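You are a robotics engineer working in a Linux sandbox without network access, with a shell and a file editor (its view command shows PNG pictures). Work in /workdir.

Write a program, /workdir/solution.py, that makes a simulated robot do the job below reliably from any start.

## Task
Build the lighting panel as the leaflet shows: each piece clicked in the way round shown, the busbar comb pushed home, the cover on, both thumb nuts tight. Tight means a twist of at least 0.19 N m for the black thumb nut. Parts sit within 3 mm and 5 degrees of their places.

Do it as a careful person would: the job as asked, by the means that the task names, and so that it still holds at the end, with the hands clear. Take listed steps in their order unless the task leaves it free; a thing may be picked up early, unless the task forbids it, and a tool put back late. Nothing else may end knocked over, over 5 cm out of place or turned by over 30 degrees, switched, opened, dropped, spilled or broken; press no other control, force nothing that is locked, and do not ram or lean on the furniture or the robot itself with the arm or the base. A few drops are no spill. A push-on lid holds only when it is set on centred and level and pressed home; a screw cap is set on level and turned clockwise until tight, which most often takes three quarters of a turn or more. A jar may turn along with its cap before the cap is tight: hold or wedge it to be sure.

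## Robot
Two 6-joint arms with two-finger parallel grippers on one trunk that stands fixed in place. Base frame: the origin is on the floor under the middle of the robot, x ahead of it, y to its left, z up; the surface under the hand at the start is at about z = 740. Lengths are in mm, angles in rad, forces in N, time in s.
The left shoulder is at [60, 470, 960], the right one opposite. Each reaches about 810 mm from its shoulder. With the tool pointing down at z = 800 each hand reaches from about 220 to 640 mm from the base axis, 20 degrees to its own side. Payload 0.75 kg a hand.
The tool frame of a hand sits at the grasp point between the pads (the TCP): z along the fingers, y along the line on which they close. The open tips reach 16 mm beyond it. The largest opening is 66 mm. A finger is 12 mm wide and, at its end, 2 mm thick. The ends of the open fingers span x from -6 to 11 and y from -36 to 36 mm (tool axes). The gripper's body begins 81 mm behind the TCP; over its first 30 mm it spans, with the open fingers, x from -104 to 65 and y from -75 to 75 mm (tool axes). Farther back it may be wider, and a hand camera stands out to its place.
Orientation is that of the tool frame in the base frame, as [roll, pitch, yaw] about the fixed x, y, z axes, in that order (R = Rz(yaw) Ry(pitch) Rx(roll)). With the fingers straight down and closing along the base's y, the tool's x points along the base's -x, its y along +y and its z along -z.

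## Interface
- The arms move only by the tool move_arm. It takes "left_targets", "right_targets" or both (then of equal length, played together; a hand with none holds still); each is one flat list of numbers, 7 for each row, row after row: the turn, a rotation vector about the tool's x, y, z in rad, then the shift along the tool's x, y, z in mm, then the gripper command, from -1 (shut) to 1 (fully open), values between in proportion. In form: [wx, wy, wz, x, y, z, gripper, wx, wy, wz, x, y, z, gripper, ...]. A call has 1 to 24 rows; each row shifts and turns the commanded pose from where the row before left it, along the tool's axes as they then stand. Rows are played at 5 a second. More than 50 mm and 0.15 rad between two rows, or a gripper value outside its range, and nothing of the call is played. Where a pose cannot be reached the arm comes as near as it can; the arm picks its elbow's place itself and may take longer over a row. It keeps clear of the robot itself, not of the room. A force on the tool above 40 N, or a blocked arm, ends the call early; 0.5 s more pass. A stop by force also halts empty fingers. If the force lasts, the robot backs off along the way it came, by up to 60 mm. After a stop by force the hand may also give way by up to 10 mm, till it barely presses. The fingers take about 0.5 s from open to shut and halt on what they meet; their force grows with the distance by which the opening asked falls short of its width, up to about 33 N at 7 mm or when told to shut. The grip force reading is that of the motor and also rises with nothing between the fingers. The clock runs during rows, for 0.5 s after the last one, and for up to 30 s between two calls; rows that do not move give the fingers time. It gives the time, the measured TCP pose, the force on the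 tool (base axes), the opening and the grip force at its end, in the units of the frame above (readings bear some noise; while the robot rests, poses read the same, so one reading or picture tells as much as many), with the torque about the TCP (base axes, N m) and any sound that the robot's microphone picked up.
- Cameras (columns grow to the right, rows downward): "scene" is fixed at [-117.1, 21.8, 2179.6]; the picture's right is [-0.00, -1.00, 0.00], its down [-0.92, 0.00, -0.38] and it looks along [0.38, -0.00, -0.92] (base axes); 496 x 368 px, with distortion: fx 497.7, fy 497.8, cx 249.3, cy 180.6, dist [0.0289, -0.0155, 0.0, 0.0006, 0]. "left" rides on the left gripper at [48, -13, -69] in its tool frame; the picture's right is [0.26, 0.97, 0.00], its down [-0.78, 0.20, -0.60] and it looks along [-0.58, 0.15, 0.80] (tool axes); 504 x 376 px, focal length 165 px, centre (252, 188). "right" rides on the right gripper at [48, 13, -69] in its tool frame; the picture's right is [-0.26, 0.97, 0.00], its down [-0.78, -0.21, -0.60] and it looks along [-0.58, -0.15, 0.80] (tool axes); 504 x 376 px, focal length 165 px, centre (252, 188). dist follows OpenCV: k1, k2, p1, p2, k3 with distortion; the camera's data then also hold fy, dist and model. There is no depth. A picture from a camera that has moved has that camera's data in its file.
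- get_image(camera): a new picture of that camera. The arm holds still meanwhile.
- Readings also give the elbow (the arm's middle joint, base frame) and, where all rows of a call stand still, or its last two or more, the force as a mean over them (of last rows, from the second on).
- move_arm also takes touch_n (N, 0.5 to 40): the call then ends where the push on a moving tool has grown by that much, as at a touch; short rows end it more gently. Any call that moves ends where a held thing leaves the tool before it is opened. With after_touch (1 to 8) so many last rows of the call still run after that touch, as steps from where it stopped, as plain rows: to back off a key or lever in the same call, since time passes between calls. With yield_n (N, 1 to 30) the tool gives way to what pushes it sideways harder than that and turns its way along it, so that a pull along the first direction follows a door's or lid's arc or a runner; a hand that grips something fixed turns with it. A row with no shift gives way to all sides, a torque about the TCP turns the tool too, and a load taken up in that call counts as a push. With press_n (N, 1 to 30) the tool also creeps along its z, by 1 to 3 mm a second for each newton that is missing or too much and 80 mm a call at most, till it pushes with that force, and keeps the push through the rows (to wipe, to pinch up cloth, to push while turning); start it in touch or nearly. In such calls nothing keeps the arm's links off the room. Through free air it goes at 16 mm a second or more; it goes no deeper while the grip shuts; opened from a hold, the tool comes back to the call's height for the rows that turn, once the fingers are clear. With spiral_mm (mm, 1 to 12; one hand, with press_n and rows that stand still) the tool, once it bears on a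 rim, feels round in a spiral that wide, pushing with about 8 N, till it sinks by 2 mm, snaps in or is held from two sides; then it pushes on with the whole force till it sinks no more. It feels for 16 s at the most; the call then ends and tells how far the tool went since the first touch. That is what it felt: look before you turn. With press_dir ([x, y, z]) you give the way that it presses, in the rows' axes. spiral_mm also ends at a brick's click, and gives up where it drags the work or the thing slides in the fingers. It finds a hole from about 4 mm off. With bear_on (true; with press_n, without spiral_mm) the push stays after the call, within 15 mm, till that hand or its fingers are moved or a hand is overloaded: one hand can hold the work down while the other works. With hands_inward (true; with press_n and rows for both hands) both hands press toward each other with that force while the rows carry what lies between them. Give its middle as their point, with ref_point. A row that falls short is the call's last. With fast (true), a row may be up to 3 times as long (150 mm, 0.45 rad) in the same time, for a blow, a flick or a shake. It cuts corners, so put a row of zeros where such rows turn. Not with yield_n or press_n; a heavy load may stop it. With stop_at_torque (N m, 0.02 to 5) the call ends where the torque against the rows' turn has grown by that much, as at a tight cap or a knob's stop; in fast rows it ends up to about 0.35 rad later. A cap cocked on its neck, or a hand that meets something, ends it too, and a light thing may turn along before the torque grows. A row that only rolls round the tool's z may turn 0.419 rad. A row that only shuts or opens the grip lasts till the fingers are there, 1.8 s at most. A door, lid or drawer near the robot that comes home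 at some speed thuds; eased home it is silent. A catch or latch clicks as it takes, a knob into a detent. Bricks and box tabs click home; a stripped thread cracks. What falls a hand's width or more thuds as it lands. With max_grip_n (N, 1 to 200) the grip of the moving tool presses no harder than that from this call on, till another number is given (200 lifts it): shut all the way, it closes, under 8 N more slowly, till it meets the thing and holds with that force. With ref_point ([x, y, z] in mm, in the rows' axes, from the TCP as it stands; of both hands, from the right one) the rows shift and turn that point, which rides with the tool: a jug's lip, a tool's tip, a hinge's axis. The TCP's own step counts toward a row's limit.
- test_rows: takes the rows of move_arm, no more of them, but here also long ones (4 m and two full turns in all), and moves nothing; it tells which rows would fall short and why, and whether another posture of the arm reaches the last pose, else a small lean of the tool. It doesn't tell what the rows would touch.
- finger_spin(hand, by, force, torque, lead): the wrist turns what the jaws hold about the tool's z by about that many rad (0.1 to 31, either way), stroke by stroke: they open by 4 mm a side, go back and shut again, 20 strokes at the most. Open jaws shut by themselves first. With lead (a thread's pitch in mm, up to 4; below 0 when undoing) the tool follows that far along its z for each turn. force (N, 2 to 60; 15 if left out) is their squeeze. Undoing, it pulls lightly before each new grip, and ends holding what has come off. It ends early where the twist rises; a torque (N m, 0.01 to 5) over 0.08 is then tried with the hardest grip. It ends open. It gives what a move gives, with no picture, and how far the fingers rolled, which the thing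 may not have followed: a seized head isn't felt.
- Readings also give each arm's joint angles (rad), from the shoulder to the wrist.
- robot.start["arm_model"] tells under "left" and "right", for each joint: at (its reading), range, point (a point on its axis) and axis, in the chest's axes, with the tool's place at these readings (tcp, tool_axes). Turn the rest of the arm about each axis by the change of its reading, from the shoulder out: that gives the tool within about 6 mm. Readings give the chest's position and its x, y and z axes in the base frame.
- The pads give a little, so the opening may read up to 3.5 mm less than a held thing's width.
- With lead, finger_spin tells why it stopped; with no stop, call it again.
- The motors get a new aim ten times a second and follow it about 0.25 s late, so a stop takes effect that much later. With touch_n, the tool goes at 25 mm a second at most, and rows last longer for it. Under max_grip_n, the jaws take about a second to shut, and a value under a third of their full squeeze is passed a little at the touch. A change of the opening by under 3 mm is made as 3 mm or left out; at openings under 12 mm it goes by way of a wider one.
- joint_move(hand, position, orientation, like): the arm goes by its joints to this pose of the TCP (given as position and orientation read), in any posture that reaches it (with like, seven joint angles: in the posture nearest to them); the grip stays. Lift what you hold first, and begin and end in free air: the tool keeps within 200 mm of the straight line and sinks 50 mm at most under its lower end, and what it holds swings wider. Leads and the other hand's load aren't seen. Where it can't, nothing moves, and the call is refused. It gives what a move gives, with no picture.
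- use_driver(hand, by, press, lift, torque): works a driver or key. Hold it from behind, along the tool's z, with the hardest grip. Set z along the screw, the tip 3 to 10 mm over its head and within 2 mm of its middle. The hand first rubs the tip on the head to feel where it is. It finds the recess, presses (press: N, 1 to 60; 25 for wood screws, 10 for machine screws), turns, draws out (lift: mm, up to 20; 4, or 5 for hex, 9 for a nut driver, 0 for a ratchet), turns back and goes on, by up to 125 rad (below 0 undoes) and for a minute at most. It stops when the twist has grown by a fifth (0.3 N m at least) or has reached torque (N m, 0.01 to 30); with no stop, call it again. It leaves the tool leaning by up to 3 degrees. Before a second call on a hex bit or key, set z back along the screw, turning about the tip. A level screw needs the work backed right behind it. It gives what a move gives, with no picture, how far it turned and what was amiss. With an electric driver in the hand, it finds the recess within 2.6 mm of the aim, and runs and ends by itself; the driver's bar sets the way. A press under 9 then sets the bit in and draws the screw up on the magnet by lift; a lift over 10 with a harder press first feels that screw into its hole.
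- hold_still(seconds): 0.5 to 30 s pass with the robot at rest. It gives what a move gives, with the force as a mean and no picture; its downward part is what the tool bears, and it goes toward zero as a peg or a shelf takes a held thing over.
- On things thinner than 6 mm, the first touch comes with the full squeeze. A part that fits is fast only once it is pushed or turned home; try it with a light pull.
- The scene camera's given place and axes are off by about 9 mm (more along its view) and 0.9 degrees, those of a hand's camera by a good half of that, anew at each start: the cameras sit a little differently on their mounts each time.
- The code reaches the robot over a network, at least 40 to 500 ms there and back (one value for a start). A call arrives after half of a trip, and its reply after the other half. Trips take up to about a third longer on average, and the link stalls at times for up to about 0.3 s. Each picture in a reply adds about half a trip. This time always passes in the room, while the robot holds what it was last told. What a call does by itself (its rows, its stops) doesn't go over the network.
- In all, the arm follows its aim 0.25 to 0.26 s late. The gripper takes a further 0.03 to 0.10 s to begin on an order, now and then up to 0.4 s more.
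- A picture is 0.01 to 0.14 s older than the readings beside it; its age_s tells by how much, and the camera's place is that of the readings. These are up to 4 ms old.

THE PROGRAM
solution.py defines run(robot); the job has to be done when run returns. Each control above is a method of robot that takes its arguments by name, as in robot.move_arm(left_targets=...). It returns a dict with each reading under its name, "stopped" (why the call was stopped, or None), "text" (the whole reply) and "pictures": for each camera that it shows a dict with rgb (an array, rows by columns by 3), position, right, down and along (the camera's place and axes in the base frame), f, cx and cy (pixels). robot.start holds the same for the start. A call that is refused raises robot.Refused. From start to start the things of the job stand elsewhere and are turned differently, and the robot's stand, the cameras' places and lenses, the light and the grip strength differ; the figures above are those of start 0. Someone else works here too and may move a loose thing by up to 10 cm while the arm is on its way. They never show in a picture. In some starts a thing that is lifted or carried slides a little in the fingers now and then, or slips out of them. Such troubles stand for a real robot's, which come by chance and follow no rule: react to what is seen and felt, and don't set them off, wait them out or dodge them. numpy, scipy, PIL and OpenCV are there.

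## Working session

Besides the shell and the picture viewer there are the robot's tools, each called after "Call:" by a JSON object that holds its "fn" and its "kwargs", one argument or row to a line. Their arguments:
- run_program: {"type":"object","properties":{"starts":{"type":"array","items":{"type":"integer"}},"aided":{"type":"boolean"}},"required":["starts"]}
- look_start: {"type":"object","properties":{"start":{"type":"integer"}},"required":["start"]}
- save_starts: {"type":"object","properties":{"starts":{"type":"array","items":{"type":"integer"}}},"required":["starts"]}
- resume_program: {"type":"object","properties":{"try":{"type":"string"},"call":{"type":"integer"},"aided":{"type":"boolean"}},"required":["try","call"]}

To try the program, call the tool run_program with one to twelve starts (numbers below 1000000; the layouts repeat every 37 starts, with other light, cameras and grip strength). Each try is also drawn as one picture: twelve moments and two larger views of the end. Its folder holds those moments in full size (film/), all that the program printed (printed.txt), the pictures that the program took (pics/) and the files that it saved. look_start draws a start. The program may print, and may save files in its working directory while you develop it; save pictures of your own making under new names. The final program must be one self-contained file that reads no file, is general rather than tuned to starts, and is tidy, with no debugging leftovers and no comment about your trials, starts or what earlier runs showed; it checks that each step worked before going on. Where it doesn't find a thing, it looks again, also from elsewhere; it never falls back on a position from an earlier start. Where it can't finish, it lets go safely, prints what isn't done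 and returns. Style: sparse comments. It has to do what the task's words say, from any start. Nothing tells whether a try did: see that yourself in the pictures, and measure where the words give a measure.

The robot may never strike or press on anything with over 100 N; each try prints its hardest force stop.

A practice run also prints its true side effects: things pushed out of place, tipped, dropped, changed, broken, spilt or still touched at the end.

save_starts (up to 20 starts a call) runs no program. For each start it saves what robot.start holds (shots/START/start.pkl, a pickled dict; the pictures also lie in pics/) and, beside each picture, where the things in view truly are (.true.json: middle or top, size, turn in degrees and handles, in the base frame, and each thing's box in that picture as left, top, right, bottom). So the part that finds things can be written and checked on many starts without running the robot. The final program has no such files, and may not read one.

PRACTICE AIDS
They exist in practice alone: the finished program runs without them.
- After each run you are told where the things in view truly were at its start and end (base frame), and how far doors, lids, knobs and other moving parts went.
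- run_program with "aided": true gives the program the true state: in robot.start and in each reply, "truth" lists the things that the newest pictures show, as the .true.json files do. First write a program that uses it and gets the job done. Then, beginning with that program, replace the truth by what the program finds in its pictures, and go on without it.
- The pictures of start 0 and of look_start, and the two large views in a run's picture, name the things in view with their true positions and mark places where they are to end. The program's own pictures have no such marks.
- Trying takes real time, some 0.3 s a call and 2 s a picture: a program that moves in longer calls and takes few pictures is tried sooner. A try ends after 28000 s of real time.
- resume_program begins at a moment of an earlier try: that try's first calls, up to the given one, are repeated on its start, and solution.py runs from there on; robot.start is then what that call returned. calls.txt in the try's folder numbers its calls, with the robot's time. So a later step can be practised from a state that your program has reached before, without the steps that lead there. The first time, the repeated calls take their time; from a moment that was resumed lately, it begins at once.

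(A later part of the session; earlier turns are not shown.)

```bash
cd /workdir && cat src/65_find.py src/70_bench.py
```

```text
# ---------------------------------------------------------------- finding things

COARSE = 2.6
LEAFLET = Shape([(-222, 222, -8, 6, 0, 316, WHITE)])
FAMILY = {kind: (kind,) for kind, _ in STEPS} | {
    kind: family for family in ((MAIN, TRIP, TIMER), (GREEN_BREAKER, YELLOW_BREAKER, BLUE_BREAKER)) for kind in family}
CLUES = [(WHITE, 45, 0.3, [COVER]), (WHITE, 9, 0.12, [TIMER, YELLOW_BREAKER, BLANK]), (BLACK, 7, 0.3, [STOP, NUT]),
         (BLUE, 8, 0.2, [NEUTRAL]), (GREEN, 8, 0.2, [EARTH]), (COPPER, 9, 0.012, [COMB])]


class Thing:
    """A loose part; votes hold the evidence for each of its variants, grain that of its best picture."""

    def __init__(self, kind, pose, merit=0.0):
        self.kind, self.pose, self.merit = kind, pose, merit
        self.votes, self.grain = np.zeros(len(variants(kind, pose))), np.inf

    @property
    def shape(self):
        return self.kind.shape

    @property
    def middle(self):
        return apply(self.pose, self.shape.centre)

    @property
    def margin(self):
        return np.inf if len(self.votes) < 2 else np.diff(np.sort(self.votes))[-1]

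    def vote(self, backdrop, pose):
        options = variants(self.kind, pose)
        self.votes += [backdrop.rate(kind.shape, pose)[0] for kind, pose in options]
        k = self.votes.argmax()
        self.kind, self.pose = options[k]
        if k % 2:
            self.votes = self.votes.reshape(-1, 2)[:, ::-1].ravel()


def likeness(seen, colour):
    """How well hues agree with colours, from 0 to 1."""
    want = hues(np.asarray(colour, np.float32))
    vivid = np.hypot(want[..., 1:2] - 0.15, 2 * want[..., 2:])
    return np.exp(-0.5 * (((seen - want) / (np.float32([0.5, 0.1, 0.05]) + np.float32([0, 0.25, 0.12]) * vivid)) ** 2).sum(-1))


def patch(view, shape, pose, count, rim=150):
    """Points over what a view shows of a shape: pixels, depths, colours and the area that each stands for."""
    box, depth = view.project(apply(pose, shape.corners))
    lo, hi = np.clip([box.min(0), box.max(0)], -rim, view.size - 1 + rim)
    pitch = max(1.0, np.sqrt(np.prod(hi - lo) / count))
    px = np.mgrid[lo[0] + pitch / 2:hi[0]:pitch, lo[1] + pitch / 2:hi[1]:pitch].reshape(2, -1).T
    depth, colour, owner = cast([(shape, pose)], view.pose[:3, 3], view.rays(px[:len(px) * (depth.max() > 0)]))
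    k = np.flatnonzero(owner == 0)
    return px[k], depth[k], colour[k], pitch * pitch


class Backdrop:
    """The depth of the known things in a view, and how well they and the bare bench explain each pixel."""

    def __init__(self, view, things):
        self.view, self.like = view, likeness(view.hue, WOOD)
        self.depth = np.full(self.like.shape, 1e4, np.float32)
        for shape, pose in things:
            self.add(shape, pose)

    def add(self, shape, pose, explains=True):
        px, depth, _, area = patch(self.view, shape, pose, 6000, 0)
        near = np.full(self.like.shape, 1e4, np.float32)
        near[tuple(np.rint(px[:, ::-1]).astype(int).T)] = depth
        near = cv2.erode(near, np.ones((int(np.sqrt(area) / 2) * 2 + 3,) * 2, np.uint8))
        self.like[(near < 1e4) & explains], self.depth = 1.0, np.minimum(self.depth, near)

    def gains(self, px, depth, colour):
        """How much better these colours explain the pixels, and which of the pixels are in view."""
        seen = self.view.free(px, 0) & (self.view.sample(px, self.depth) > depth - 8)
        return (likeness(self.view.sample(px, self.view.hue), colour) - self.view.sample(px, self.like)) * seen, seen

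    def rate(self, shape, pose, count=5000):
        """The gain from a shape at a pose, the area of it in view and its whole area, in pixels."""
        px, depth, colour, area = patch(self.view, shape, pose, count)
        gain, seen = self.gains(px, depth, colour)
        return float(gain.sum() * area), float(seen.sum() * area), len(px) * area

    def slide(self, shape, poses, radius, keep=2):
        """Slides each pose over the bench within radius; gives the best (gain, pose) pairs."""
        view, results = self.view, []
        grid = np.mgrid[-7:8, -7:8].reshape(2, -1).T * radius / 7
        grid = np.c_[grid, 0 * grid[:, 0]][np.linalg.norm(grid, axis=1) < 1.05 * radius]
        for pose in poses:
            px, depth, colour, area = patch(view, shape, pose, 220)
            pts = view.pose[:3, 3] + view.rays(px) * depth[:, None]
            score = self.gains(*view.project(pts + grid[:, None]), colour)[0].sum(1) * area
            results.append((float(score.max()), shifted(pose, grid[score.argmax()])))
        return sorted(results, key=lambda r: -r[0])[:keep]


def find_leaflet(sightings):
    """The leaflet's pose in the base's frame, by its print; sightings are (view, the base's pose in it)."""
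    x, z = np.mgrid[-204:205:12, 8:301:12].reshape(2, -1)
    ink = 0.35 * (np.abs((x + 70) % 134 - 67) < 46) * (np.abs((z - 8) % 88 - 44) < 27) * (z < 270)
    ink = ink * np.where((x < -70) & (z > 180), 3, 1) + 0.45 * (x < 24) * (z > 280)
    pts, best = np.c_[x, 0 * x, z], np.array([0.0, 250, 0])
    for reach, step in (((144, 80, 12), (16, 16, 4)), ((18, 24, 4), (6, 6, 2))):
        tries = best + np.array(list(itertools.product(*[range(-r, r + 1, s) for r, s in zip(reach, step)])))
        poses = np.array([frame(rot(Z * a * DEG) @ rot(X * -0.5), (x, y, 0)) for x, y, a in tries])
        score = 0
        for view, base in sightings:
            px, depth = view.project(spanned(base @ poses, pts))
            seen = view.free(px) & (depth > 0)
            count = seen.sum(1) + 1e-6
            a, b = (seen * (v - (seen * v).sum(1)[:, None] / count[:, None]) for v in (-view.sample(px, view.hue[..., 0]), ink))
            score = score + np.sqrt(count) * (a * b).sum(1) / np.sqrt((a * a).sum(1) * (b * b).sum(1) + 1)
        best = tries[score.argmax()]
    return poses[score.argmax()]


def settled(kind, pose):
    """The nearest pose in which a part rests on the bench."""
    k = np.abs(pose[2, :3]).argmax()
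    up = pose[:3, k] * np.sign(pose[2, k])
    return kind.resting(rot(np.cross(up, Z)) @ pose[:3, :3], apply(pose, kind.shape.centre))


def discover(view, things, missing):
    """Yields the parts that a view shows besides the known things."""
    backdrop, things = Backdrop(view, things), list(things)
    places = np.moveaxis(np.mgrid[190:830:3.0, -740:740:3.0, TABLE + 15:TABLE + 16], 0, -1)[:, :, 0]
    px = view.project(places)[0]
    usable = view.free(px) & (view.grain(places) < COARSE)
    for colour, blur, least, kinds in CLUES:
        like, untried = likeness(view.hue, colour), usable.copy()
        failures = 0
        while failures < 2 + 2 * len(kinds) and any(map(missing, kinds)):
            clue = view.sample(px, np.maximum(like - backdrop.like, 0)) * usable
            clue = cv2.GaussianBlur(clue, (0, 0), blur / 3) * untried
            peak = np.unravel_index(clue.argmax(), clue.shape)
            if clue[peak] < least:
                break
            found = examine(backdrop, things, px[peak], kinds)
            untried &= np.linalg.norm(places - places[peak], axis=2) > (1.5 if found else 4) * blur
            failures += not found
            if found:
                things.append((found.shape, found.pose))
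                backdrop.add(*things[-1])
                yield found


def variants(kind, pose):
    """The parts that share a body with this one, each both ways round."""
    return [(other, pose @ turn) for other in FAMILY[kind] for turn in (np.eye(4), HALF_TURN)[:1 + (len(kind.turns) == 1)]]


def plausible(kind, fit, gain, seen, slack=1.0):
    return fit.share > kind.clarity * slack and gain > (0.1 if kind is COMB else 0.2) * seen * slack


def examine(backdrop, things, px, kinds):
    """The part that best explains a pixel and what lies round it, or None."""
    view, guesses, found = backdrop.view, [], []
    for kind in kinds:
        for R in kind.rests[:2]:
            middle = view.on_plane(px, apply(kind.resting(R, X), kind.shape.centre)[2])[0]
            turns = (0,) if kind is NUT else range(0, 360 if R is not FLAT[0] or kind in (COMB, COVER) else 180, 15)
            poses = [kind.resting(rot(Z * a * DEG) @ R, middle) for a in turns]
            guesses.append([(gain, kind, pose) for gain, pose in backdrop.slide(kind.shape, poses, 0.7 * kind.shape.radius + 5, 3)])
    most = max(some[0][0] for some in guesses)
    for gain, kind, pose in sum(guesses, []):
        if gain > max(0, 0.6 * most):
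            size = 0.06 * kind.shape.radius + 2
            kind, pose = max(variants(kind, pose), key=lambda v: backdrop.rate(v[0].shape, v[1], 600)[0])
            fit = Fit(view, kind.shape, pose, spread((size, size, 1), (0.3, 0.3, 7)), things)
            gain, seen, whole = backdrop.rate(kind.shape, fit.pose)
            LOG.append((kind, fit.pose, fit.share, fit.support, gain, seen, whole))
            if (plausible(kind, fit, gain, seen) and seen > (0.4 if kind is COVER else 0.65) * whole
                    and clearance(apply(fit.pose, kind.skin)[None], 0.0, things, 0)[0] > -4):
                found.append((gain * fit.share, Thing(kind, settled(kind, fit.pose), fit.share - kind.clarity)))
    return max(found, key=lambda f: f[0])[1] if found else None


LOG = []


# ---------------------------------------------------------------- what is on the bench

class Trouble(Exception):
    """A step did not work out."""


def back(M, distance):
    return shifted(M, -distance * M[:3, 2])


def spanned(M, pts):
    """Points that ride with each of a stack of poses."""
    return pts @ np.swapaxes(M[..., :3, :3], -1, -2) + M[..., None, :3, 3]


def clearance(pts, berth, things, floor=TABLE):
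    """For each row of points, the least room left to the things and the bench, up to 20 mm."""
    room = np.minimum(pts[..., 2] - floor, 20 + berth)
    lo, hi = pts.min((0, 1)) - 20, pts.max((0, 1)) + 20
    for shape, pose in things:
        box = apply(pose, shape.corners)
        if (box.min(0) < hi).all() and (box.max(0) > lo).all():
            local = (pts - pose[:3, 3]) @ pose[:3, :3]
            near = ((local > shape.bounds[0] - 15) & (local < shape.bounds[1] + 15)).all(-1)
            if near.any():
                room[near] = np.minimum(room[near], shape.distance(local[near]))
    return (room - berth).min(-1)


class Bench:
    """The arms, the cameras and all that is known of the things."""

    def __init__(self, robot):
        self.robot = robot
        self.arms = {hand: Arm(robot, hand, self.listen) for hand in HANDS}
        self.mounts = {hand: find_mount([(robot.start['pictures'][hand], arm.width)], usual_mount(arm.side))[0]
                       for hand, arm in self.arms.items()}
        self.survey = Survey(self.arms, self.mounts)
        self.gains, self.heard, self.floor = {}, '', TABLE + 85
        self.panel, self.leaflet, self.loose, self.fitted, self.used = BASE, None, [], [], []

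    def listen(self, reply):
        self.heard += reply['text']
        for arm in self.arms.values():
            arm.note(reply)
            if arm.load:
                arm.load.pose = arm.pose @ arm.hold

    def other(self, arm):
        return self.arms[HANDS[arm.side > 0]]

    def scenery(self, *skip):
        base = self.survey.base
        fixed = [] if self.leaflet is None else [(self.panel, base), (LEAFLET, base @ self.leaflet)]
        return fixed + [(t.shape, t.pose) for t in self.loose if t not in skip]

    def picture(self, arm, picture=None):
        hand = arm.hand
        view = View(picture or self.robot.get_image(camera=hand)['pictures'][hand], self.survey.camera(hand, arm.read), hand, arm.read)
        hide_fingers(view, self.mounts[hand], arm.width)
        self.other(arm).hide(view)
        if self.gains.get(hand) is None:
            self.gains[hand] = white_balance(view)
        if self.gains[hand] is not None:
            view.balance(self.gains[hand])
        return view

    def room(self, arm, M, width=None, skip=(), load=True):
        """Room that the hand, and what it holds, has at these poses."""
        things = self.scenery(arm.load, *skip)
        room = clearance(spanned(M, hand_points(arm.width if width is None else width)), BERTH, things, self.floor)
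        if arm.load and load:
            room = np.minimum(room, clearance(spanned(M @ arm.hold, arm.load.kind.skin), 0.0, things))
        return room

    def free_places(self, thing):
        """Spots on the bench with room for a thing, each with a cost for near neighbours."""
        grid = np.mgrid[280:661:20, -560:561:20].reshape(2, -1).T.astype(float)
        bench = cv2.convexHull(np.float32(self.used))
        room = np.array([cv2.pointPolygonTest(bench, p, True) for p in grid.tolist()])
        room = np.where(room > 0.6 * thing.shape.radius, 300.0, 0)
        for shape, pose in self.scenery(thing):
            box = apply(pose, shape.corners)
            hull = cv2.convexHull(box[:, :2].astype(np.float32))
            room = np.minimum(room, [-cv2.pointPolygonTest(hull, p, True) for p in grid.tolist()])
        room -= thing.shape.radius
        places = []
        for k in np.argsort(np.linalg.norm(grid - [380, 0], axis=1) - 6 * np.minimum(room, 50)):
            if room[k] > 8 and len(places) < 14 and all(norm(grid[k] - xy) > 75 for xy, _ in places):
                places.append((grid[k], 0.8 * np.exp(-room[k] / 20)))
        return places

    def travel(self, arm, goal):
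        """Goes to these joint angles, by a higher way where that is needed."""
        arm.anchor()
        ends = arm.place(np.array([arm.q, goal]))
        least = self.room(arm, ends) - 1
        ways = []
        for rise in (0, 40, 80, 130, 200):
            way = [arm.q, arm.raised(arm.q, rise), arm.raised(goal, rise), goal]
            path = np.vstack([np.linspace(a, b, 2 + int(np.abs(b - a).max() / 0.04)) for a, b in itertools.pairwise(way)])
            M = arm.place(path)
            need = np.min([np.linalg.norm(M[:, :3, 3] - end[:3, 3], axis=1) * 0.1 + r for end, r in zip(ends, least)], axis=0)
            ways.append(((self.room(arm, M) - np.minimum(need, 12)).min(), way[1:]))
            if ways[-1][0] >= 0:
                break
        spare, way = max(ways, key=lambda w: w[0])
        if spare < -10:
            raise Trouble('no free way for the %s arm' % arm.hand)
        why = arm.follow(way)
        if why:
            raise Trouble('the %s arm was stopped on its way' % arm.hand)

    def park(self, *arms):
        for arm in arms or self.arms.values():
            if arm.away:
                self.travel(arm, arm.home)

    def go_and_look(self, arm, target, distance, rank=0, side=np.zeros(3)):
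        """Takes a picture of a place from a free pose near the one that the arm is in, if possible from that side."""
        M = viewpoints(self.mounts[arm.hand], target, distance, attitudes())
        M = M[arm.room(M) > 3]
        q = arm.solve(M)
        cost = np.abs(q - arm.q) @ [1, 1, 1, 0.4, 0.4, 0.3] + 6 * (1 + M[:, 2, 2]) + 8 * M[:, :3, 2] @ side
        free = (k for k in np.roll(np.argsort(cost), -7 * rank)[:90] if self.room(arm, M[k:k + 1])[0] > 12)
        for k in itertools.islice(free, 1):
            self.park(self.other(arm))
            self.travel(arm, q[k])
            return self.picture(arm)
        return None

    def calibrate(self):
        """Finds the base and the leaflet, and the errors of the joints' readings from views of the base."""
        views = [self.picture(arm, self.robot.start['pictures'][hand]) for hand, arm in self.arms.items()]
        seen = [(view, fit.pose) for view in views if (fit := self.sight_base(view, True))]
        scene = View(self.robot.start['pictures']['scene'], camera_pose(self.robot.start['pictures']['scene']))
        scene.balance(white_balance(scene))
        for arm, y in itertools.product(self.arms.values(), (0, 150, -100)):
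            view = None if seen else self.go_and_look(arm, np.array([400, y * arm.side, TABLE]), 360)
            seen += [(view, fit.pose)] if view and (fit := self.sight_base(view, True)) else []
        if not seen:
            raise Trouble('the base was not found')
        seen += [(scene, fit.pose)] if (fit := find_base(scene)) else []
        self.leaflet = find_leaflet(seen)
        for arm in self.arms.values():
            for k, (distance, rank) in enumerate(((330, 0), (300, 4), (240, 8), (260, 12), (220, 2))):
                view = self.go_and_look(arm, apply(self.survey.base, Z * 10), distance, rank)
                seen += [(view, fit.pose)] if view and (fit := self.sight_base(view, k < 2)) else []
        self.leaflet = find_leaflet(seen)
        views = [view for view, _ in seen if view.hand]
        for view in views:
            view.pose = self.survey.camera(view.hand, view.angles)
        return views

    def sight_base(self, view, afresh=False):
        """Fits the base in a view and refines the survey by it."""
        fits = [find_base(view)] if afresh else []
        if self.survey.sightings:
            fits.append(Fit(view, self.panel, self.survey.base, self.survey.doubt(view), self.scenery()[1:]))
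        fit = max((f for f in fits if f and f.share > 0.33), key=lambda f: f.support, default=None)
        if fit:
            self.survey.add(view, fit)
        return fit

    def short(self, kind):
        """How many parts with the body of this kind are not accounted for."""
        kinds = self.fitted + [thing.kind for thing in self.loose]
        return sum(k in FAMILY[kind] for k, _ in STEPS) - sum(k in FAMILY[kind] for k in kinds)

    def observe(self, view):
        """Brings what is known of the loose things up to date with a view."""
        backdrop = Backdrop(view, self.scenery(*self.loose))
        for thing in self.loose:
            backdrop.add(thing.shape, thing.pose, False)
        held = [arm.load for arm in self.arms.values()]
        for thing in [t for t in self.loose if t not in held and view.grain(t.middle) < COARSE]:
            self.check(thing, backdrop)
        if any(self.short(kind) > 0 for kind in FAMILY):
            for thing in discover(view, self.scenery(), lambda kind: self.short(kind) > -(kind.shape.radius < 60)):
                self.loose.append(thing)
                thing.grain = view.grain(thing.middle)
                thing.vote(backdrop, thing.pose)
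        return backdrop

    def check(self, thing, backdrop):
        view, others = backdrop.view, self.scenery(thing)
        grain = view.grain(thing.middle)
        _, seen, whole = backdrop.rate(thing.shape, thing.pose, 600)
        if seen <= (0.3 if thing.kind is COVER else 0.6) * whole:
            return
        rivals = [kinds for *_, kinds in CLUES if len(kinds) > 1 and set(kinds) & set(FAMILY[thing.kind])]
        if rivals and grain < 0.65 * thing.grain:
            found = examine(backdrop, others, view.project(thing.middle)[0], rivals[0])
            if found and norm(found.middle - thing.middle) < 30:
                thing.votes = thing.votes * 0 if found.kind in FAMILY[thing.kind] else found.votes
                thing.kind, thing.pose = found.kind, found.pose
        fit = Fit(view, thing.shape, thing.pose, spread((3.5, 3.5, 1.2), (0.4, 0.4, 3)), others)
        if not plausible(thing.kind, fit, *backdrop.rate(thing.shape, fit.pose)[:2], 0.7):
            self.loose.remove(thing)
            self.lost = thing.middle
        elif grain < 1.3 * thing.grain:
            thing.vote(backdrop, settled(thing.kind, fit.pose))
            thing.grain, thing.merit = min(grain, thing.grain), fit.share - thing.kind.clarity

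    def look(self, target, distance, rank=0, side=np.zeros(3)):
        """Observes a place with the nearer hand that can."""
        for arm in sorted(self.arms.values(), key=lambda a: norm(a.root - target) + 150 * bool(a.load) - 60 * a.away):
            view = self.go_and_look(arm, target, distance, rank, side)
            if view:
                return self.observe(view)
        return None

    def search(self, views=(), near=None):
        """Looks the bench over, nearest to a place first, until every part is accounted for."""
        spots = np.mgrid[230:791:35, -700:701:35, TABLE + 10:TABLE + 11].reshape(3, -1).T
        local = apply(inv(self.survey.base @ self.leaflet), spots)
        spots = spots[(np.hypot(spots[:, 0] - 60, np.abs(spots[:, 1]) - 470) < 760) & ((np.abs(local[:, 0]) > 220) | (local[:, 1] < -20))]
        apart = np.exp(-((spots[:, None] - spots) ** 2).sum(2) / 2 / 110 ** 2)
        weight = np.exp(-np.linalg.norm(spots - (self.survey.base[:3, 3] if near is None else near), axis=1) / (600 if near is None else 90))
        grain = np.full(len(spots), np.inf)
        backdrops = [self.observe(view) for view in views]
        for distance, limit, rank in ((250, 2.1, 0), (190, 1.4, 3)):
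            for _ in range(16):
                for backdrop in filter(None, backdrops):
                    px, depth = backdrop.view.project(spots)
                    open_view = backdrop.view.free(px, 20) & (backdrop.view.sample(px, backdrop.depth) > depth - 60)
                    grain = np.where(open_view, np.minimum(grain, backdrop.view.grain(spots)), grain)
                if all(self.short(kind) <= 0 for kind in FAMILY):
                    return
                if (grain < limit).all():
                    break
                k = (apart @ (weight * (grain >= limit)) * (grain >= limit)).argmax()
                backdrops, grain[apart[k] > 0.85] = [self.look(spots[k], distance, rank)], 0

    def sight_load(self, arm, view, cov):
        """Measures how the thing sits in the fingers; cov is in the tool's axes."""
        thing, tool = arm.load, arm.pose
        A = carry(tool[:3, 3], thing.middle) @ np.kron(np.eye(2), tool[:3, :3])
        fit = Fit(view, thing.shape, thing.pose, A @ cov @ A.T, self.scenery(thing))
        thing.pose, arm.hold = fit.pose, inv(tool) @ fit.pose
        return fit
```

```bash
cd /workdir && cat src/80_plan.py src/90_job.py devlog.py solution.py tools/plan2.py tools/plan3.py
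```

```text
# ---------------------------------------------------------------- planning

BALLS = np.array([(3, 2, 11, 6), (2.5, 4, 1, 8), (2, 8, -11, 12), (0, 13, -27, 17), (0, 18, -48, 23), (0, 18, -68, 23)])
PALM_BALLS = np.array([(0, y, -92, 27) for y in (-55, -20, 20, 55)]
                      + [(42, 0, -85, 33), (-40, 0, -122, 34), (-80, 0, -117, 34), (0, 0, -140, 42), (0, 0, -190, 42)])
REGRASP, HANDOVER = 3.0, 3.5


class Grasps:
    """The ways to hold a kind of part: tool poses in its frame, with their widths, openings and costs."""

    def __init__(self, kind):
        rows = []
        for middle, axis, half, penalty in kind.faces:
            y, (u, v) = np.eye(3)[axis], np.delete(np.eye(3), axis, 0)
            width = 2.0 * half[axis]
            opening = min(66.0, width + 14)
            for a in np.arange(0, 360, 15 if penalty else 10) * DEG:
                z = np.cos(a) * u + np.sin(a) * v
                inside = np.array(half) - 1.8 - 5 * np.abs(np.cross(y, z))
                deepest = min(13.0, *(inside / np.abs(z + 1e-9))[np.abs(z) > 0.3])
                for flip in BOTH:
                    R = np.c_[np.cross(flip * y, z), flip * y, z]
                    depths = np.arange(deepest, min(deepest, 0) - 0.1, -1.0)
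                    G = np.array([frame(R, middle + d * z - R @ TIP) for d in depths])
                    pts = spanned(G, hand_points(width + 4))
                    good = np.flatnonzero(clearance(pts, BERTH * 0.6, [(kind.shape, np.eye(4))], -1e3) > 1.2)
                    rows += [(G[k], width, opening, penalty + 0.06 * max(0, 9 - depths[k])) for k in good[:5:4]]
        self.kind = kind
        self.pose, self.width, self.opening, self.cost = (np.array(column) for column in zip(*rows))
        self.hand = np.array([apply(G, hand_points(w)) for G, w in zip(self.pose, self.opening)])
        self.meetings = None

    def balls(self):
        fingers = [np.array([np.c_[on_finger(BALLS[:, :3], w, s), BALLS[:, 3]] for w in self.opening]) for s in BOTH]
        balls = np.concatenate([*fingers, np.tile(PALM_BALLS, (len(self.pose), 1, 1))], axis=1)
        return spanned(self.pose, balls[..., :3]).astype(np.float32), balls[0, :, 3]

    def meeting(self, left, right, pitch):
        """Poses in the air in which the two hands can hold the part by these grasps."""
        a, b = self.pose[left], self.pose[right]
        across = b[:, :3, 2] - a[:, :3, 2]
        across /= np.linalg.norm(across, axis=1)[:, None]
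        ahead = a[:, :3, 2] + b[:, :3, 2] + 1e-3 * a[:, :3, 0]
        ahead -= across * (ahead * across).sum(1)[:, None]
        ahead /= np.linalg.norm(ahead, axis=1)[:, None]
        M = np.tile(np.eye(4), (len(a), 1, 1))
        M[:, :3, :3] = rot(Y * pitch) @ np.stack([ahead, across, np.cross(ahead, across)], axis=1)
        M[:, :3, 3] = np.array([380.0, 0, 950]) - M[:, :3, :3] @ self.kind.shape.centre
        return M

    def handovers(self, arms):
        """Cost and pitch of a handover for each left and right grasp."""
        if self.meetings is None:
            n = len(self.pose)
            centres, radii = self.balls()
            cost, pitches = np.full((n, n), np.inf), np.zeros((n, n))
            cosine = self.pose[:, :3, 2] @ self.pose[:, :3, 2].T
            for i in range(n):
                j = np.flatnonzero(cosine[i] < 0.3)
                squares = (centres[j] ** 2).sum(2)[..., None] + (centres[i] ** 2).sum(1) - 2 * centres[j] @ centres[i].T
                room = (np.sqrt(np.maximum(squares, 0)) - radii[:, None] - radii).min((1, 2))
                cost[i, j] = np.where(room > 6, np.exp(-room / 15) * 1.5, np.inf)
            left, right = np.nonzero(np.isfinite(cost))
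            options = np.array([0.6, 1.1, 1.55])
            ease = np.array([effort(arms['left'], M @ self.pose[left], 0.1) + effort(arms['right'], M @ self.pose[right], 0.1)
                             for M in (self.meeting(left, right, pitch) for pitch in options)])
            cost[left, right] += ease.min(0)
            pitches[left, right] = options[ease.argmin(0)]
            self.meetings = cost, pitches
        return self.meetings


def effort(arm, M, lean=0.6, rise=30):
    """Cost of working at these tool poses; infinite where the arm cannot get there and away."""
    behind, above = M.copy(), M.copy()
    behind[..., :3, 3] -= 45 * M[..., :3, 2]
    above[..., 2, 3] += rise
    room = arm.room(M)
    fine = (room > 4) & (arm.room(behind) > 0) & (arm.room(above) > 1)
    tilt = np.arccos(np.clip(-M[..., 2, 2], -1, 1))
    return np.where(fine, lean * (tilt / (45 * DEG)) ** 2 + (0.6 + 2 * lean * lean) * np.exp(-np.maximum(room, 0) / 14), np.inf)


class Plan:
    """The cheapest chain of picks, set-downs and handovers that brings a part to its seat."""

    def __init__(self, bench, thing, grasps, seat, avoid=()):
        self.bench, self.thing, self.grasps = bench, thing, grasps
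        self.arms = list(bench.arms.values())
        self.things = bench.scenery(thing)
        self.seats = [seat @ turn for turn in thing.kind.turns]
        seated = np.array([[self.seating(arm, seat) for seat in self.seats] for arm in self.arms])
        self.seat_of, self.seated = seated.argmin(1), seated.min(1) + grasps.cost
        self.starts = [thing.pose @ turn for turn in thing.kind.turns[:12 if thing.kind is NUT else 1]]
        taking = np.array([[self.holding(arm, pose) for pose in self.starts] for arm in self.arms])
        self.start_of, self.taking = taking.argmin(1), taking.min(1)
        for a, g in avoid:
            self.taking[a, g] += 2.5
        self.spots = self.staged = None

    def tight(self, cost, M, pts):
        """Adds a cost for little room round the hand, where there is a cost."""
        k = np.flatnonzero(np.isfinite(cost))
        if len(k):
            room = np.minimum(*[clearance(pts(k) - d * M[k, None, :3, 2], BERTH, self.things) for d in (0, 22)])
            cost[k] += np.where(room > 0.9, np.exp(-room / 3), np.inf)
        return cost

    def seating(self, arm, seat):
        g, kind = self.grasps, self.thing.kind
        M = seat @ g.pose
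        cost = effort(arm, M, 1.2, kind.rise)
        cost[(g.pose[:, 2, 2] > -np.cos(kind.lean)) | (np.abs(g.pose[:, 1, 1]) < 0.9)] = np.inf
        return self.tight(cost, M, lambda k: spanned(M[k], np.array([hand_points(w + 5) for w in g.width[k]])))

    def holding(self, arm, pose):
        g, thing = self.grasps, self.thing
        if any(a.load is thing for a in self.arms):
            cost = np.full(len(g.pose), np.inf)
            if arm.load is thing:
                cost[arm.grasp] = 0
            return cost
        M = pose @ g.pose
        return self.tight(effort(arm, M), M, lambda k: apply(pose, g.hand[k]))

    def stage(self):
        """Poses on free wood, with the cost of each grasp there; neighbours are checked when one is chosen."""
        g, kind = self.grasps, self.thing.kind
        spots, costs = [], []
        places = self.bench.free_places(self.thing)
        for R in kind.stands:
            low = (apply(kind.resting(R, np.zeros(2)), g.hand)[..., 2] - TABLE - BERTH).min(1)
            k = np.flatnonzero(low > 1.2)
            M = np.array([kind.resting(rot(Z * a * DEG) @ R, xy) for xy, _ in places for a in range(0, 360, 30)]).reshape(-1, 4, 4)
            cost = np.full((len(M), 2, len(g.pose)), np.inf)
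            for a, arm in enumerate(self.arms):
                cost[:, a, k] = effort(arm, M[:, None] @ g.pose[k]) + np.exp(-low[k] / 3) + np.repeat([c for _, c in places], 12)[:, None]
            spots.append(M)
            costs.append(cost)
        self.spots, self.staged = np.concatenate(spots), np.concatenate(costs)
        self.checked = np.zeros(self.staged.shape[:2], bool)

    def best(self):
        """The moves, each as (what, arm, grasp, pose), or None."""
        cost = self.taking + self.seated
        if cost.min() < REGRASP + 1 + self.taking.min() + self.seated.min() or not self.thing.kind.stands and cost.min() < np.inf:
            a, g = np.unravel_index(cost.argmin(), cost.shape)
            return [('take', self.arms[a], g, self.starts[self.start_of[a, g]]), ('fit', self.arms[a], g, self.seats[self.seat_of[a, g]])]
        if self.spots is None:
            self.stage()
        while True:
            moves, fresh = self.chain()
            if not fresh:
                return moves
            for s, a in fresh:
                pose = self.spots[s]
                self.checked[s, a] = True
                self.tight(self.staged[s, a], pose @ self.grasps.pose, lambda k: apply(pose, self.grasps.hand[k]))

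    def chain(self):
        g = self.grasps
        passing, pitches = g.handovers(self.bench.arms)
        passing = np.array([passing, passing.T])
        levels = [(self.seated, None, None, None)]
        for _ in range(3):
            value = levels[-1][0]
            resting = (self.staged + value).min((1, 2), initial=np.inf)
            down = self.staged + resting[:, None, None]
            over = passing + value[::-1, None]
            options = np.array([value, down.min(0, initial=np.inf) + REGRASP + g.cost, over.min(2) + HANDOVER + g.cost])
            levels.append((options.min(0), options.argmin(0), down, over))
        total = self.taking + levels[-1][0]
        if total.min() == np.inf:
            return None, []
        a, k = np.unravel_index(total.argmin(), total.shape)
        moves, used = [('take', self.arms[a], k, self.starts[self.start_of[a, k]])], []
        for (value, *_), (_, choice, down, over) in reversed(list(itertools.pairwise(levels))):
            if choice[a, k] == 1:
                s = down[:, a, k].argmin()
                moves.append(('set', self.arms[a], k, self.spots[s]))
                used.append((s, a))
                a, k = np.unravel_index((self.staged[s] + value).argmin(), value.shape)
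                moves.append(('take', self.arms[a], k, self.spots[s]))
                used.append((s, a))
            elif choice[a, k] == 2:
                other = over[a, k].argmin()
                left, right = (other, k) if a else (k, other)
                a, k = 1 - a, other
                moves.append(('pass', self.arms[a], k, g.meeting([left], [right], pitches[left, right])[0]))
        moves.append(('fit', self.arms[a], k, self.seats[self.seat_of[a, k]]))
        return moves, {key for key in used if not self.checked[key]}


# ---------------------------------------------------------------- handling

ON_BENCH = spread((4, 4, 1.2), (0.4, 0.4, 3))


class Fitter:
    """Does the job, step by step."""

    def __init__(self, robot):
        self.bench = Bench(robot)
        self.grasps = {}

    def ways(self, kind):
        if kind not in self.grasps:
            self.grasps[kind] = Grasps(kind)
        return self.grasps[kind]

    def close_in(self, arm, thing, g, cov):
        """Looks at a thing from behind the grasp, moves in and shuts the fingers on it."""
        bench, ways = self.bench, self.ways(thing.kind)
        G = ways.pose[g]
        view = bench.picture(arm.hand)
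        fit = Fit(view, thing.shape, thing.pose, cov, bench.scenery(thing))
        print('  look', round(fit.share, 2), fit.twist[:3], fit.twist[3:] / DEG)
        M = fit.pose @ G
        arm.jaws(ways.opening[g], rest=0)
        arm.line(back(M, 20))
        arm.settle(back(M, 14), TIP, 2.0, 2)
        arm.settle(M, TIP, 1.0, 4)
        hold = inv(arm.pose) @ fit.pose
        hold[1, 3] -= apply(hold, G[:3, 3])[1]
        arm.jaws(0, rest=1)
        print('  width', arm.width, ways.width[g])
        return hold

    def take(self, arm, thing, g):
        bench, ways = self.bench, self.ways(thing.kind)
        arm.jaws(66, rest=0)
        bench.travel(arm, arm.solve(back(thing.pose @ ways.pose[g], 45)))
        arm.hold = self.close_in(arm, thing, g, ON_BENCH)
        arm.load, arm.grasp = thing, g
        arm.line(shifted(arm.pose, Z * 28))
        fit = bench.sight_load(arm, bench.picture(arm.hand), spread((1.5, 1, 1.5), (1, 3, 1.5)))
        print('  held', round(fit.share, 2), fit.twist[:3], fit.twist[3:] / DEG)


import pickle, time, traceback, os, numpy as np, cv2
import core
np.set_printoptions(precision=2,suppress=True,linewidth=170)
class Logged:
    def __init__(s,robot):
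        s._r=robot; s.start=robot.start; s.Refused=robot.Refused; s.f=open('calls.pkl','wb'); pickle.dump(('start',{},robot.start),s.f); s.n=0; s.last=robot.start
    def __getattr__(s,name):
        if name.startswith('__'): raise AttributeError(name)
        def call(**k):
            r=getattr(s._r,name)(**k); s.n+=1; s.last=r; pickle.dump((name,k,r),s.f); s.f.flush(); return r
        return call
    def __reduce__(s): return (type(None),())
def load(run):
    out=[]
    with open(f'/workdir/runs/{run}/calls.pkl','rb') as f:
        while True:
            try: out.append(pickle.load(f))
            except Exception: return out
KINDS={k.name:k for k,_ in core.STEPS}
class P(pickle.Pickler):
    def persistent_id(s,o):
        if isinstance(o,Logged): return ('robot',)
        if isinstance(o,core.Kind): return ('kind',o.name)
        if isinstance(o,core.Shape):
            for k in KINDS.values():
                if k.shape is o: return ('shape',k.name)
def save(b,tag=''):
    with open(f'state_{b.robot.n:04d}{tag}.pkl','wb') as f: P(f).dump(b)
def restore(run,n,robot=None):
    import glob
    class U(pickle.Unpickler):
        def persistent_load(s,i): return robot if i[0]=='robot' else KINDS[i[1]] if i[0]=='kind' else KINDS[i[1]].shape
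    b=U(open(glob.glob(f'/workdir/runs/{run}/state_{n:04d}*.pkl')[0],'rb')).load()
    if robot is not None: robot.n=n
    return b
def truth(r):
    t=r.get('truth',[]); return t['things'] if isinstance(t,dict) else t
def sounds(r):
    return [l for l in r['text'].split('\n') if not l.startswith(('left','right','chest','time_s','truth'))]
def draw(view,things,s=2,flip=True):
    im=cv2.resize(np.clip(view.rgb,0,255).astype(np.uint8)[:,:,::-1],None,fx=s,fy=s,interpolation=cv2.INTER_CUBIC)
    for i,(sh,pose) in enumerate(things):
        e=core.Edges(view,sh,pose,things[:i]+things[i+1:])
        if not len(e.px): continue
        e.scan(3); r,w=e.match(np.zeros(6),0.9)
        for p,k in zip(e.px,w/e.weight): cv2.circle(im,tuple(np.rint((p+.5)*s-.5).astype(int).tolist()),0 if s<2 else 1,(0,255,0) if k>0.3 else (0,0,255),-1)
    return im[::-1,::-1].copy() if flip and view.hand!='scene' else im
def tile(ims,cols,fn='/workdir/v/a.png'):
    ims=list(ims); h=max(i.shape[0] for i in ims); w=max(i.shape[1] for i in ims)
    ims=[np.pad(i,((0,h-i.shape[0]),(0,w-i.shape[1]),(0,0))) for i in ims]
    while len(ims)%cols: ims.append(ims[0]*0)
    cv2.imwrite(fn,np.vstack([np.hstack(ims[k:k+cols]) for k in range(0,len(ims),cols)]))
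def compare(b,T):
    """things vs truth, after removing the common shift"""
    T=[t for t in T if t['name'] in KINDS]; out=[]; d=[]
    for t in T:
        c=np.array(t['centre']); th=min(b.loose,key=lambda x:np.linalg.norm(x.middle-c),default=None); d.append((t,th,th.middle-c))
    m=np.median([x[2] for x in d],axis=0); bad=[]
    for t,th,e in d:
        if np.linalg.norm(e-m)>9 or th.kind.name!=t['name']: bad.append((t['name'],th.kind.name,(e-m).round()))
    return f'{len(b.loose)} things, shift {m}, bad {bad}'
import sys; sys.path.insert(0,'/workdir')
from core import *
from devlog import *
def run(robot):
    robot=Logged(robot); b=Bench(robot); V=b.calibrate(); print('calib',robot.n,len(b.survey.sightings),'%.0f'%time.process_time())
    b.search(V); print('search',robot.n,'%.0f'%time.process_time()); b.park()
    robot.get_image(camera='scene'); print(compare(b,truth(robot.last)))
    print(' '.join('%s:%.1f/%.0f/%.2f'%(t.kind.name.split()[-1][:3],t.grain,min(t.margin,999),t.merit) for t in b.loose))
    save(b); print('call',robot.n)
from shots import *
from multiprocessing import Pool
import collections
GR={}
def layout(s):
    st,T=shot(s); b=restore('023_start0',105)
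    for a in b.arms.values(): a.offset=np.zeros(6); a.root=a.shoulder
    v,_=scene(s); B=find_base(v); B=(B.pose if B else None)
    S=[]
    for h in ('left','right'):
        p=st['pictures'][h]; v=View(p,camera_pose(p),h); hide_fingers(v,usual_mount(1 if h=='left' else -1),66); v.balance(white_balance(v)); f=find_base(v)
        if f: S.append((v,f.pose))
    if B is None: B=S[0][1]
    b.leaflet=find_leaflet(S); b.survey.x[18:]=B[0,3],B[1,3],-np.pi/2; b.loose=[]
    for t in T:
        if t['name'] not in KINDS: continue
        k=KINDS[t['name']]; R=rot(Z*t['yaw']*DEG)
        if t['tilt']: R=R@(rot(X*np.pi/2)@np.eye(3) if k in(NEUTRAL,EARTH) else np.array([[0,0,1],[0,-1,0],[1,0,0.]]))
        b.loose.append(Thing(k,k.resting(R,np.array(t['centre']))))
    b.used=np.vstack([apply(p,sh.corners)[:,:2] for sh,p in b.scenery() if sh is not LEAFLET]).tolist()
    return b
def job(s):
    b=layout(s); out=[]
    for kind,at in STEPS:
        g=GR[kind]=GR.get(kind) or Grasps(kind); best=None
        for th in [t for t in b.loose if t.kind is kind]:
            p=Plan(b,th,g,b.survey.base@frame(p=at if kind is not COMB else (0,-60,14))); m=p.best()
            if best is None or m and (not best[0] or len(m)<len(best[0])): best=m,th,p
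        m,th,p=best
        if m:
            M=m[-1][3]@g.pose[m[-1][2]]; a=m[-1][1]
            out.append(''.join(w[0].upper() if a.side>0 else w[0] for w,a,_,_ in m)+'%.0f'%(np.arccos(-M[2,2])/DEG)+('!' if a.room(M)<15 else ''))
        else: out.append('NONE(%s %s)'%(np.isfinite(p.taking.min()),np.isfinite(p.seated.min())))
        b.loose.remove(th); b.panel=b.panel.plus(kind.shape,at)
    print(s,b.survey.x[18:20].round(),' '.join(out),flush=True)
if __name__=='__main__':
    with Pool(2) as p: p.map(job,list(map(int,sys.argv[1:])) or range(37),1)
from plan2 import *
for a in sys.argv[1:]:
    s,i=map(int,a.split(':')); b=layout(s)
    for kind,at in STEPS[:i]:
        th=[t for t in b.loose if t.kind is kind][0]; b.loose.remove(th); b.panel=b.panel.plus(kind.shape,at)
    kind=STEPS[i][0]; g=GR[kind]=GR.get(kind) or Grasps(kind)
    for th in [t for t in b.loose if t.kind is kind]:
        arm=min(b.arms.values(),key=lambda a:norm(a.root-th.middle)); d=th.middle-arm.root; M=th.pose@g.pose
        pts=apply(th.pose,g.hand); tab=clearance(pts,BERTH,[]); al=clearance(pts,BERTH,b.scenery(th)); e=np.isfinite(effort(arm,M)); r=arm.room(M)
        print(a,kind.name[:12],th.middle[:2].round(),'dist %.0f'%norm(d[:2]),'axis-vs-radial',(np.arccos(np.abs(th.pose[:3,:3].T@unit(d*[1,1,0])))/DEG).round(),'table ok',(tab>.9).sum(),'free',(al>.9).sum(),'reach&table',(e&(tab>.9)).sum(),'best room %.0f'%r[tab>.9].max(),'best clear %.1f'%al[e].max(initial=-99),'maxtilt %.0f'%(np.arccos(-M[tab>.9,2,2].max())/DEG))
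```

```bash
cd /workdir && ls shots/0 shots/0/pics runs | head -60 && cat tools/up.py tools/shots.py && python tools/up.py start0/pics/000_scene.png v/a.png 3
```

```text
runs:
002_start1
004_start0
005_start0
006_start0
006_start1
006_start2
006_start3
007_start0
007_start3
008_start0
009_start0
010_start0
010_start29
011_start29
012_start0
013_start0
013_start1
013_start2
014_start0
015_start0
016_start0
017_start0
018_start0
019_start0
020_start0
021_start0
022_start0
022_start11
022_start17
022_start32
022_start4
022_start8
023_start0
023_start22
023_start29
023_start32

shots/0:
pics
start.pkl

shots/0/pics:
000_left.json
000_left.png
000_left.true.json
000_right.json
000_right.png
000_right.true.json
000_scene.json
000_scene.png
000_scene.true.json
import sys,cv2
# up.py in out scale [x0 y0 x1 y1] [rot180]
a=sys.argv
im=cv2.imread(a[1]); s=float(a[3])
if len(a)>=8:
    x0,y0,x1,y1=map(int,a[4:8]); im=im[y0:y1,x0:x1]
if a[-1]=='r': im=im[::-1,::-1]
cv2.imwrite(a[2],cv2.resize(im,None,fx=s,fy=s,interpolation=cv2.INTER_CUBIC))
import sys,json,glob; sys.path.insert(0,'/workdir'); sys.path.insert(0,'/workdir/tools')
from core import *; from devlog import *
def shot(s):
    st=pickle.load(open(f'/workdir/shots/{s}/start.pkl','rb')); d=json.load(open(glob.glob(f'/workdir/shots/{s}/pics/*scene.true.json')[0]))
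    return st,(d['things'] if isinstance(d,dict) else d)
def scene(s):
    st,T=shot(s); p=st['pictures']['scene']; v=View(p,camera_pose(p),'scene'); v.balance(white_balance(v)); return v,T
```

View /workdir/v/a.png

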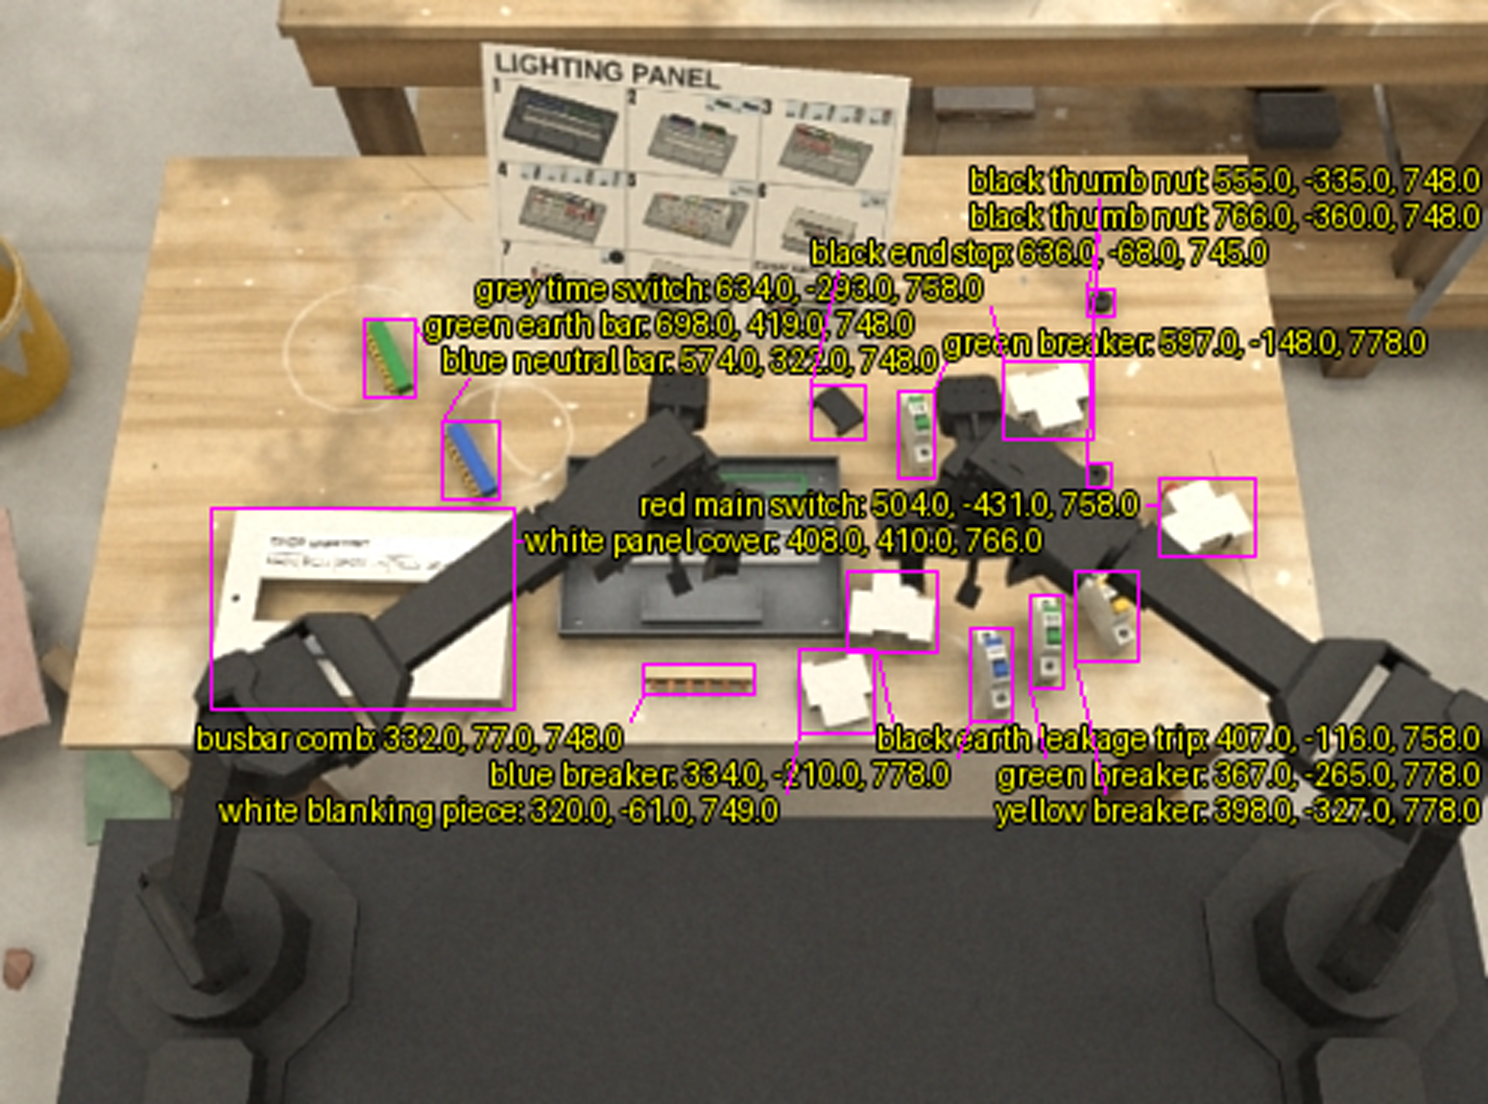

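```bash
cd /workdir/tools && time python plan2.py 2>&1 | sort -n
```

```text
0 [465.  66.] TpPF10 TpPF30! tPSTF10 tPSTF10 tf40! tstf40! tf40 tf30 tf30 tf40 tf40 NONE(False True) TF0 TF0 tsTF0 NONE(False True)
1 [427. 118.] TpPF10 TpPF20 tPSTF0 TSTF0 TF30 tf40! tf40! TF20 tf30 tf40 tstf40 Tpf30 TF0 TF0 tsTF0 tf0!
2 [402. 125.] NONE(False True) TpPF10 tPSTF0 TF20 tsTF20 tf40! tf40 TF20 tf30 TStf40 tf40 tstf40 NONE(False True) TF0 tsTSTF0 tf0
3 [421. 131.] TpPF10 NONE(False True) tPSTF0 tPSTF0 TF30 tsTF20 tf40! TF30 tf30 NONE(False True) tstf40 Tpf40 TF0 TF0 tsTF0 tf0!
4 [426.  94.] TpPF10 Tpf30! tPSTF10 tPSTF10 tf40! tf40! tf30! TF30 tf30 tstf20 tstf40 tstf40 TF10 TF10 tsTF0 tstf0
5 [486.  78.] TpPF15 NONE(True False) tsTF0 tsTSTF0 tsTF20 tsTF20 tf40! tf40! tf30! tstf40 TStf20 tstf40 TF0 TF0 tsTF0 NONE(True False)
6 [448. 141.] TpPF10 TpPF15 tPSTF40 tPSTF0 TF50 TF40 tsTF40 TF20 tf40! tstf40 tsTF20 tstf40 TSTF10 TF0 tsTF0 NONE(True False)
7 [421.  38.] NONE(False True) Tpf30 tPSTF0 tf40 tf30 tf20 tf20 tf10 tf10 tf40 tstf10 tstf20 TF0 TF10 tsTF0 tf0
8 [489.  80.] TpPF15 NONE(True False) tPSTF10 TSTF0 TF50 tsTF10 tf40! tf40! tf40 NONE(False True) TStf20 tstf40 TF0 TF0 tsTF0 NONE(True False)
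9 [405.   9.] Tpf30! Tpf15 tf40 tstf40 tf20 tf10 tf10 tf10 tf10 TSTF20 tf40 tstf40 TF10 TF0 NONE(True True) tf0
10 [461.  94.] TpPF10 TpPF30! NONE(False True) tstPSTF0 tPSTF40 tsTSTF10 tf40! TF40 tf30 tstf40 tstf20 tstf40 TF0 TF0 tsTF0 tf0!
11 [418. 221.] TpPF0 TpPF10 tsTF30 TF40 TF10 tsTF0 TF20 TF10 tsTF10 TpsTF0 tf40! TStf40! TF0 TF0 tsTF0 TSTF0
12 [428. 180.] TpPF10 NONE(False True) tPSTF0 tstsTF40 TF40 TF40 tsTF40 TF30 tsTF30 tstf40! tf40 Tpf40 TF0 TF0 tsTF0 tsTF0
13 [484.  83.] TpPF20 NONE(True False) tPSTF10 tsTSTF0 tsTF10 tsTF10 tf40! tf40! tf30! tf40 tstf40 tstf30 TF0 TF0 tsTF0 NONE(True False)
14 [372. -23.] Tpf30 Tpf15 tstf20 tstf40 tf0 tf10 tf10 tf0 tf0 tstf40 tstf0 tf40 TF10 TF10 NONE(True True) tf0
15 [414. 119.] TpPF10 TpPF20 tPSTF0 TSTF10 TF10 tstf40! tf40 TF20 tf30 tf40 tstf40 tstf20 TF0 TF0 NONE(True True) tf0
16 [427. -81.] Tpf30 Tpf10 tPpf20 tstf10 tf10 tf10 tf0 tf0 tf0 tstf0 tstf0 NONE(False True) tf0 TF20 tsTF0 tf0
17 [422. 143.] TpPF10 TpPF10 tPSTF10 TSTF10 TF50 TF30 tsTF40 TF10 tf40 NONE(False True) TF10 tstf30 TSTF0 TF0 tsTF0 tsTF0
18 [455.  63.] TpPF10 Tpf30! tPSTF10 TF30 tf40! tf40 tf30 tf30 tf20 NONE(False True) tstf40 NONE(False True) NONE(False True) TF0 tsTF0 tf0
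19 [412.  89.] TpPF10 Tpf30! tsTF40 TSTSTF0 tf40! tf30! tf40 TF30 tf20 tstf40 tstf10 tf40 TSTF0 TF0 tsTSTF0 tf0
20 [433.  21.] TpPF20 Tpf30 tstf40! tstf40 tf30 tf20 tf20 tf10 tf10 tf40 tstf10 tstf40 TF10 TF10 tsTF0 tf0
21 [427. 110.] TpPF10 TpPF15 tPSTF0 TF40! TF40 TF30 tf30! tf30! tf30 tstf40 tf40 tf40 TF10 TF0 tsTF0 NONE(False True)
22 [ 433. -168.] NONE(False True) Tpf10 tf40 tstf10 tf0 tf0 tf0 tf0 tf0 tstf0 tstf40 tstf40 NONE(False True) tf40 tf0 tf0
23 [422. 205.] TpPF0 NONE(False True) NONE(False True) TSTF10 TF20 TF10 TF30 TF10 tsTF10 tPSTF0 TSTF10 TF20! TF0 TF0 tsTF0 tsTF0
24 [407. 140.] TpPF10 TpPF10 tPSTF0 TF10 TF50 TSTF0 tf40! TF30 tf30 tf40 tf40 Tpf30 TF0 TF0 NONE(True True) tf0!
25 [421. 112.] TpPF10 TpPF20 NONE(False True) TF40! TF40 TF30 tf40 TF10 tf30 tf40 tf40 tstf20 TF0 TF0 tsTF0 tf0
26 [432.  66.] TpPF10 NONE(False True) tPSTF0 tstf40! tf40 tf30 tf20! tf20 tf20 tf40 tf40 tstf40 TF0 TF0 tsTF0 tf0
27 [411. 127.] TpPF10 TpPF10 tPSTF0 TSTF40 TF10 TF50 tf40! tf40 tf30 TStf40 tf40 Tpf30 TF0 TF0 tsTF0 tf0!
28 [411. 144.] TpPF10 TpPF10 tPSTF0 tPSTF0 TF10 TSTF0 tf40! TF10 TF30 TSTF0 tf40 Tpf30 TF0 TF0 NONE(True True) NONE(False True)
29 [484. 164.] NONE(False True) TpPF15! tsTF20 TSTF0 TF40 TF40 tsTF10 TF10 tsTF10 tstsTF20 tstf40! tstf40! TF0 NONE(False True) tsTF0 NONE(False False)
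30 [400.  92.] TpPF10 Tpf30 tPSTF0 TSTF10 tf40 tf30 tf30 tf20 tf20 tstf20 tf40 tstf20 TF0 TF0 tsTSTF0 NONE(False True)
31 [413. 174.] TpPF10 TpPF10 tPSTF0 tPSTF0 TF30 TF20 tsTF10 TF20 tf40! TStf40 tstf40 tf40 TF0 TF0 tsTF0 tsTF0
32 [385.  90.] TpPF10 Tpf30 tPSTF0 TF40 tf30! tf30 tf30 tf20 tf20 tstf40 tstf10 tstf40 TF10 TF10 tsTSTF0 tf0
33 [416. 110.] TpPF10 Tpf30! tPpPF0 TpPF0 TF40 TF30 tf40 TF30 tf30 tf40 NONE(False True) tstf20 TF0 TF0 tsTF0 tf0
34 [396.  97.] TpPF10 Tpf30 tPSTF0 TSTF40 TF20 tf30 tf30 tf20 tf20 tf40 TF10 tstf20 NONE(False True) TF0 tsTSTF0 NONE(False True)
35 [436.  97.] TpPF10 TpPF30 tsTF10 tsTF10 TF40 tf40! tf40 TF20 tf30 tstf40 NONE(False True) tf40 TF0 TF0 tsTF0 NONE(False True)
36 [382. -25.] Tpf30 NONE(False True) tstf40 tstf40 tf10 tf10 tf0 tf10 tf10 tstf40 tstf40 tstf40 tf0 TF10 NONE(True True) tf0
real	1m39.038s
user	3m8.924s
sys	0m2.944s
```

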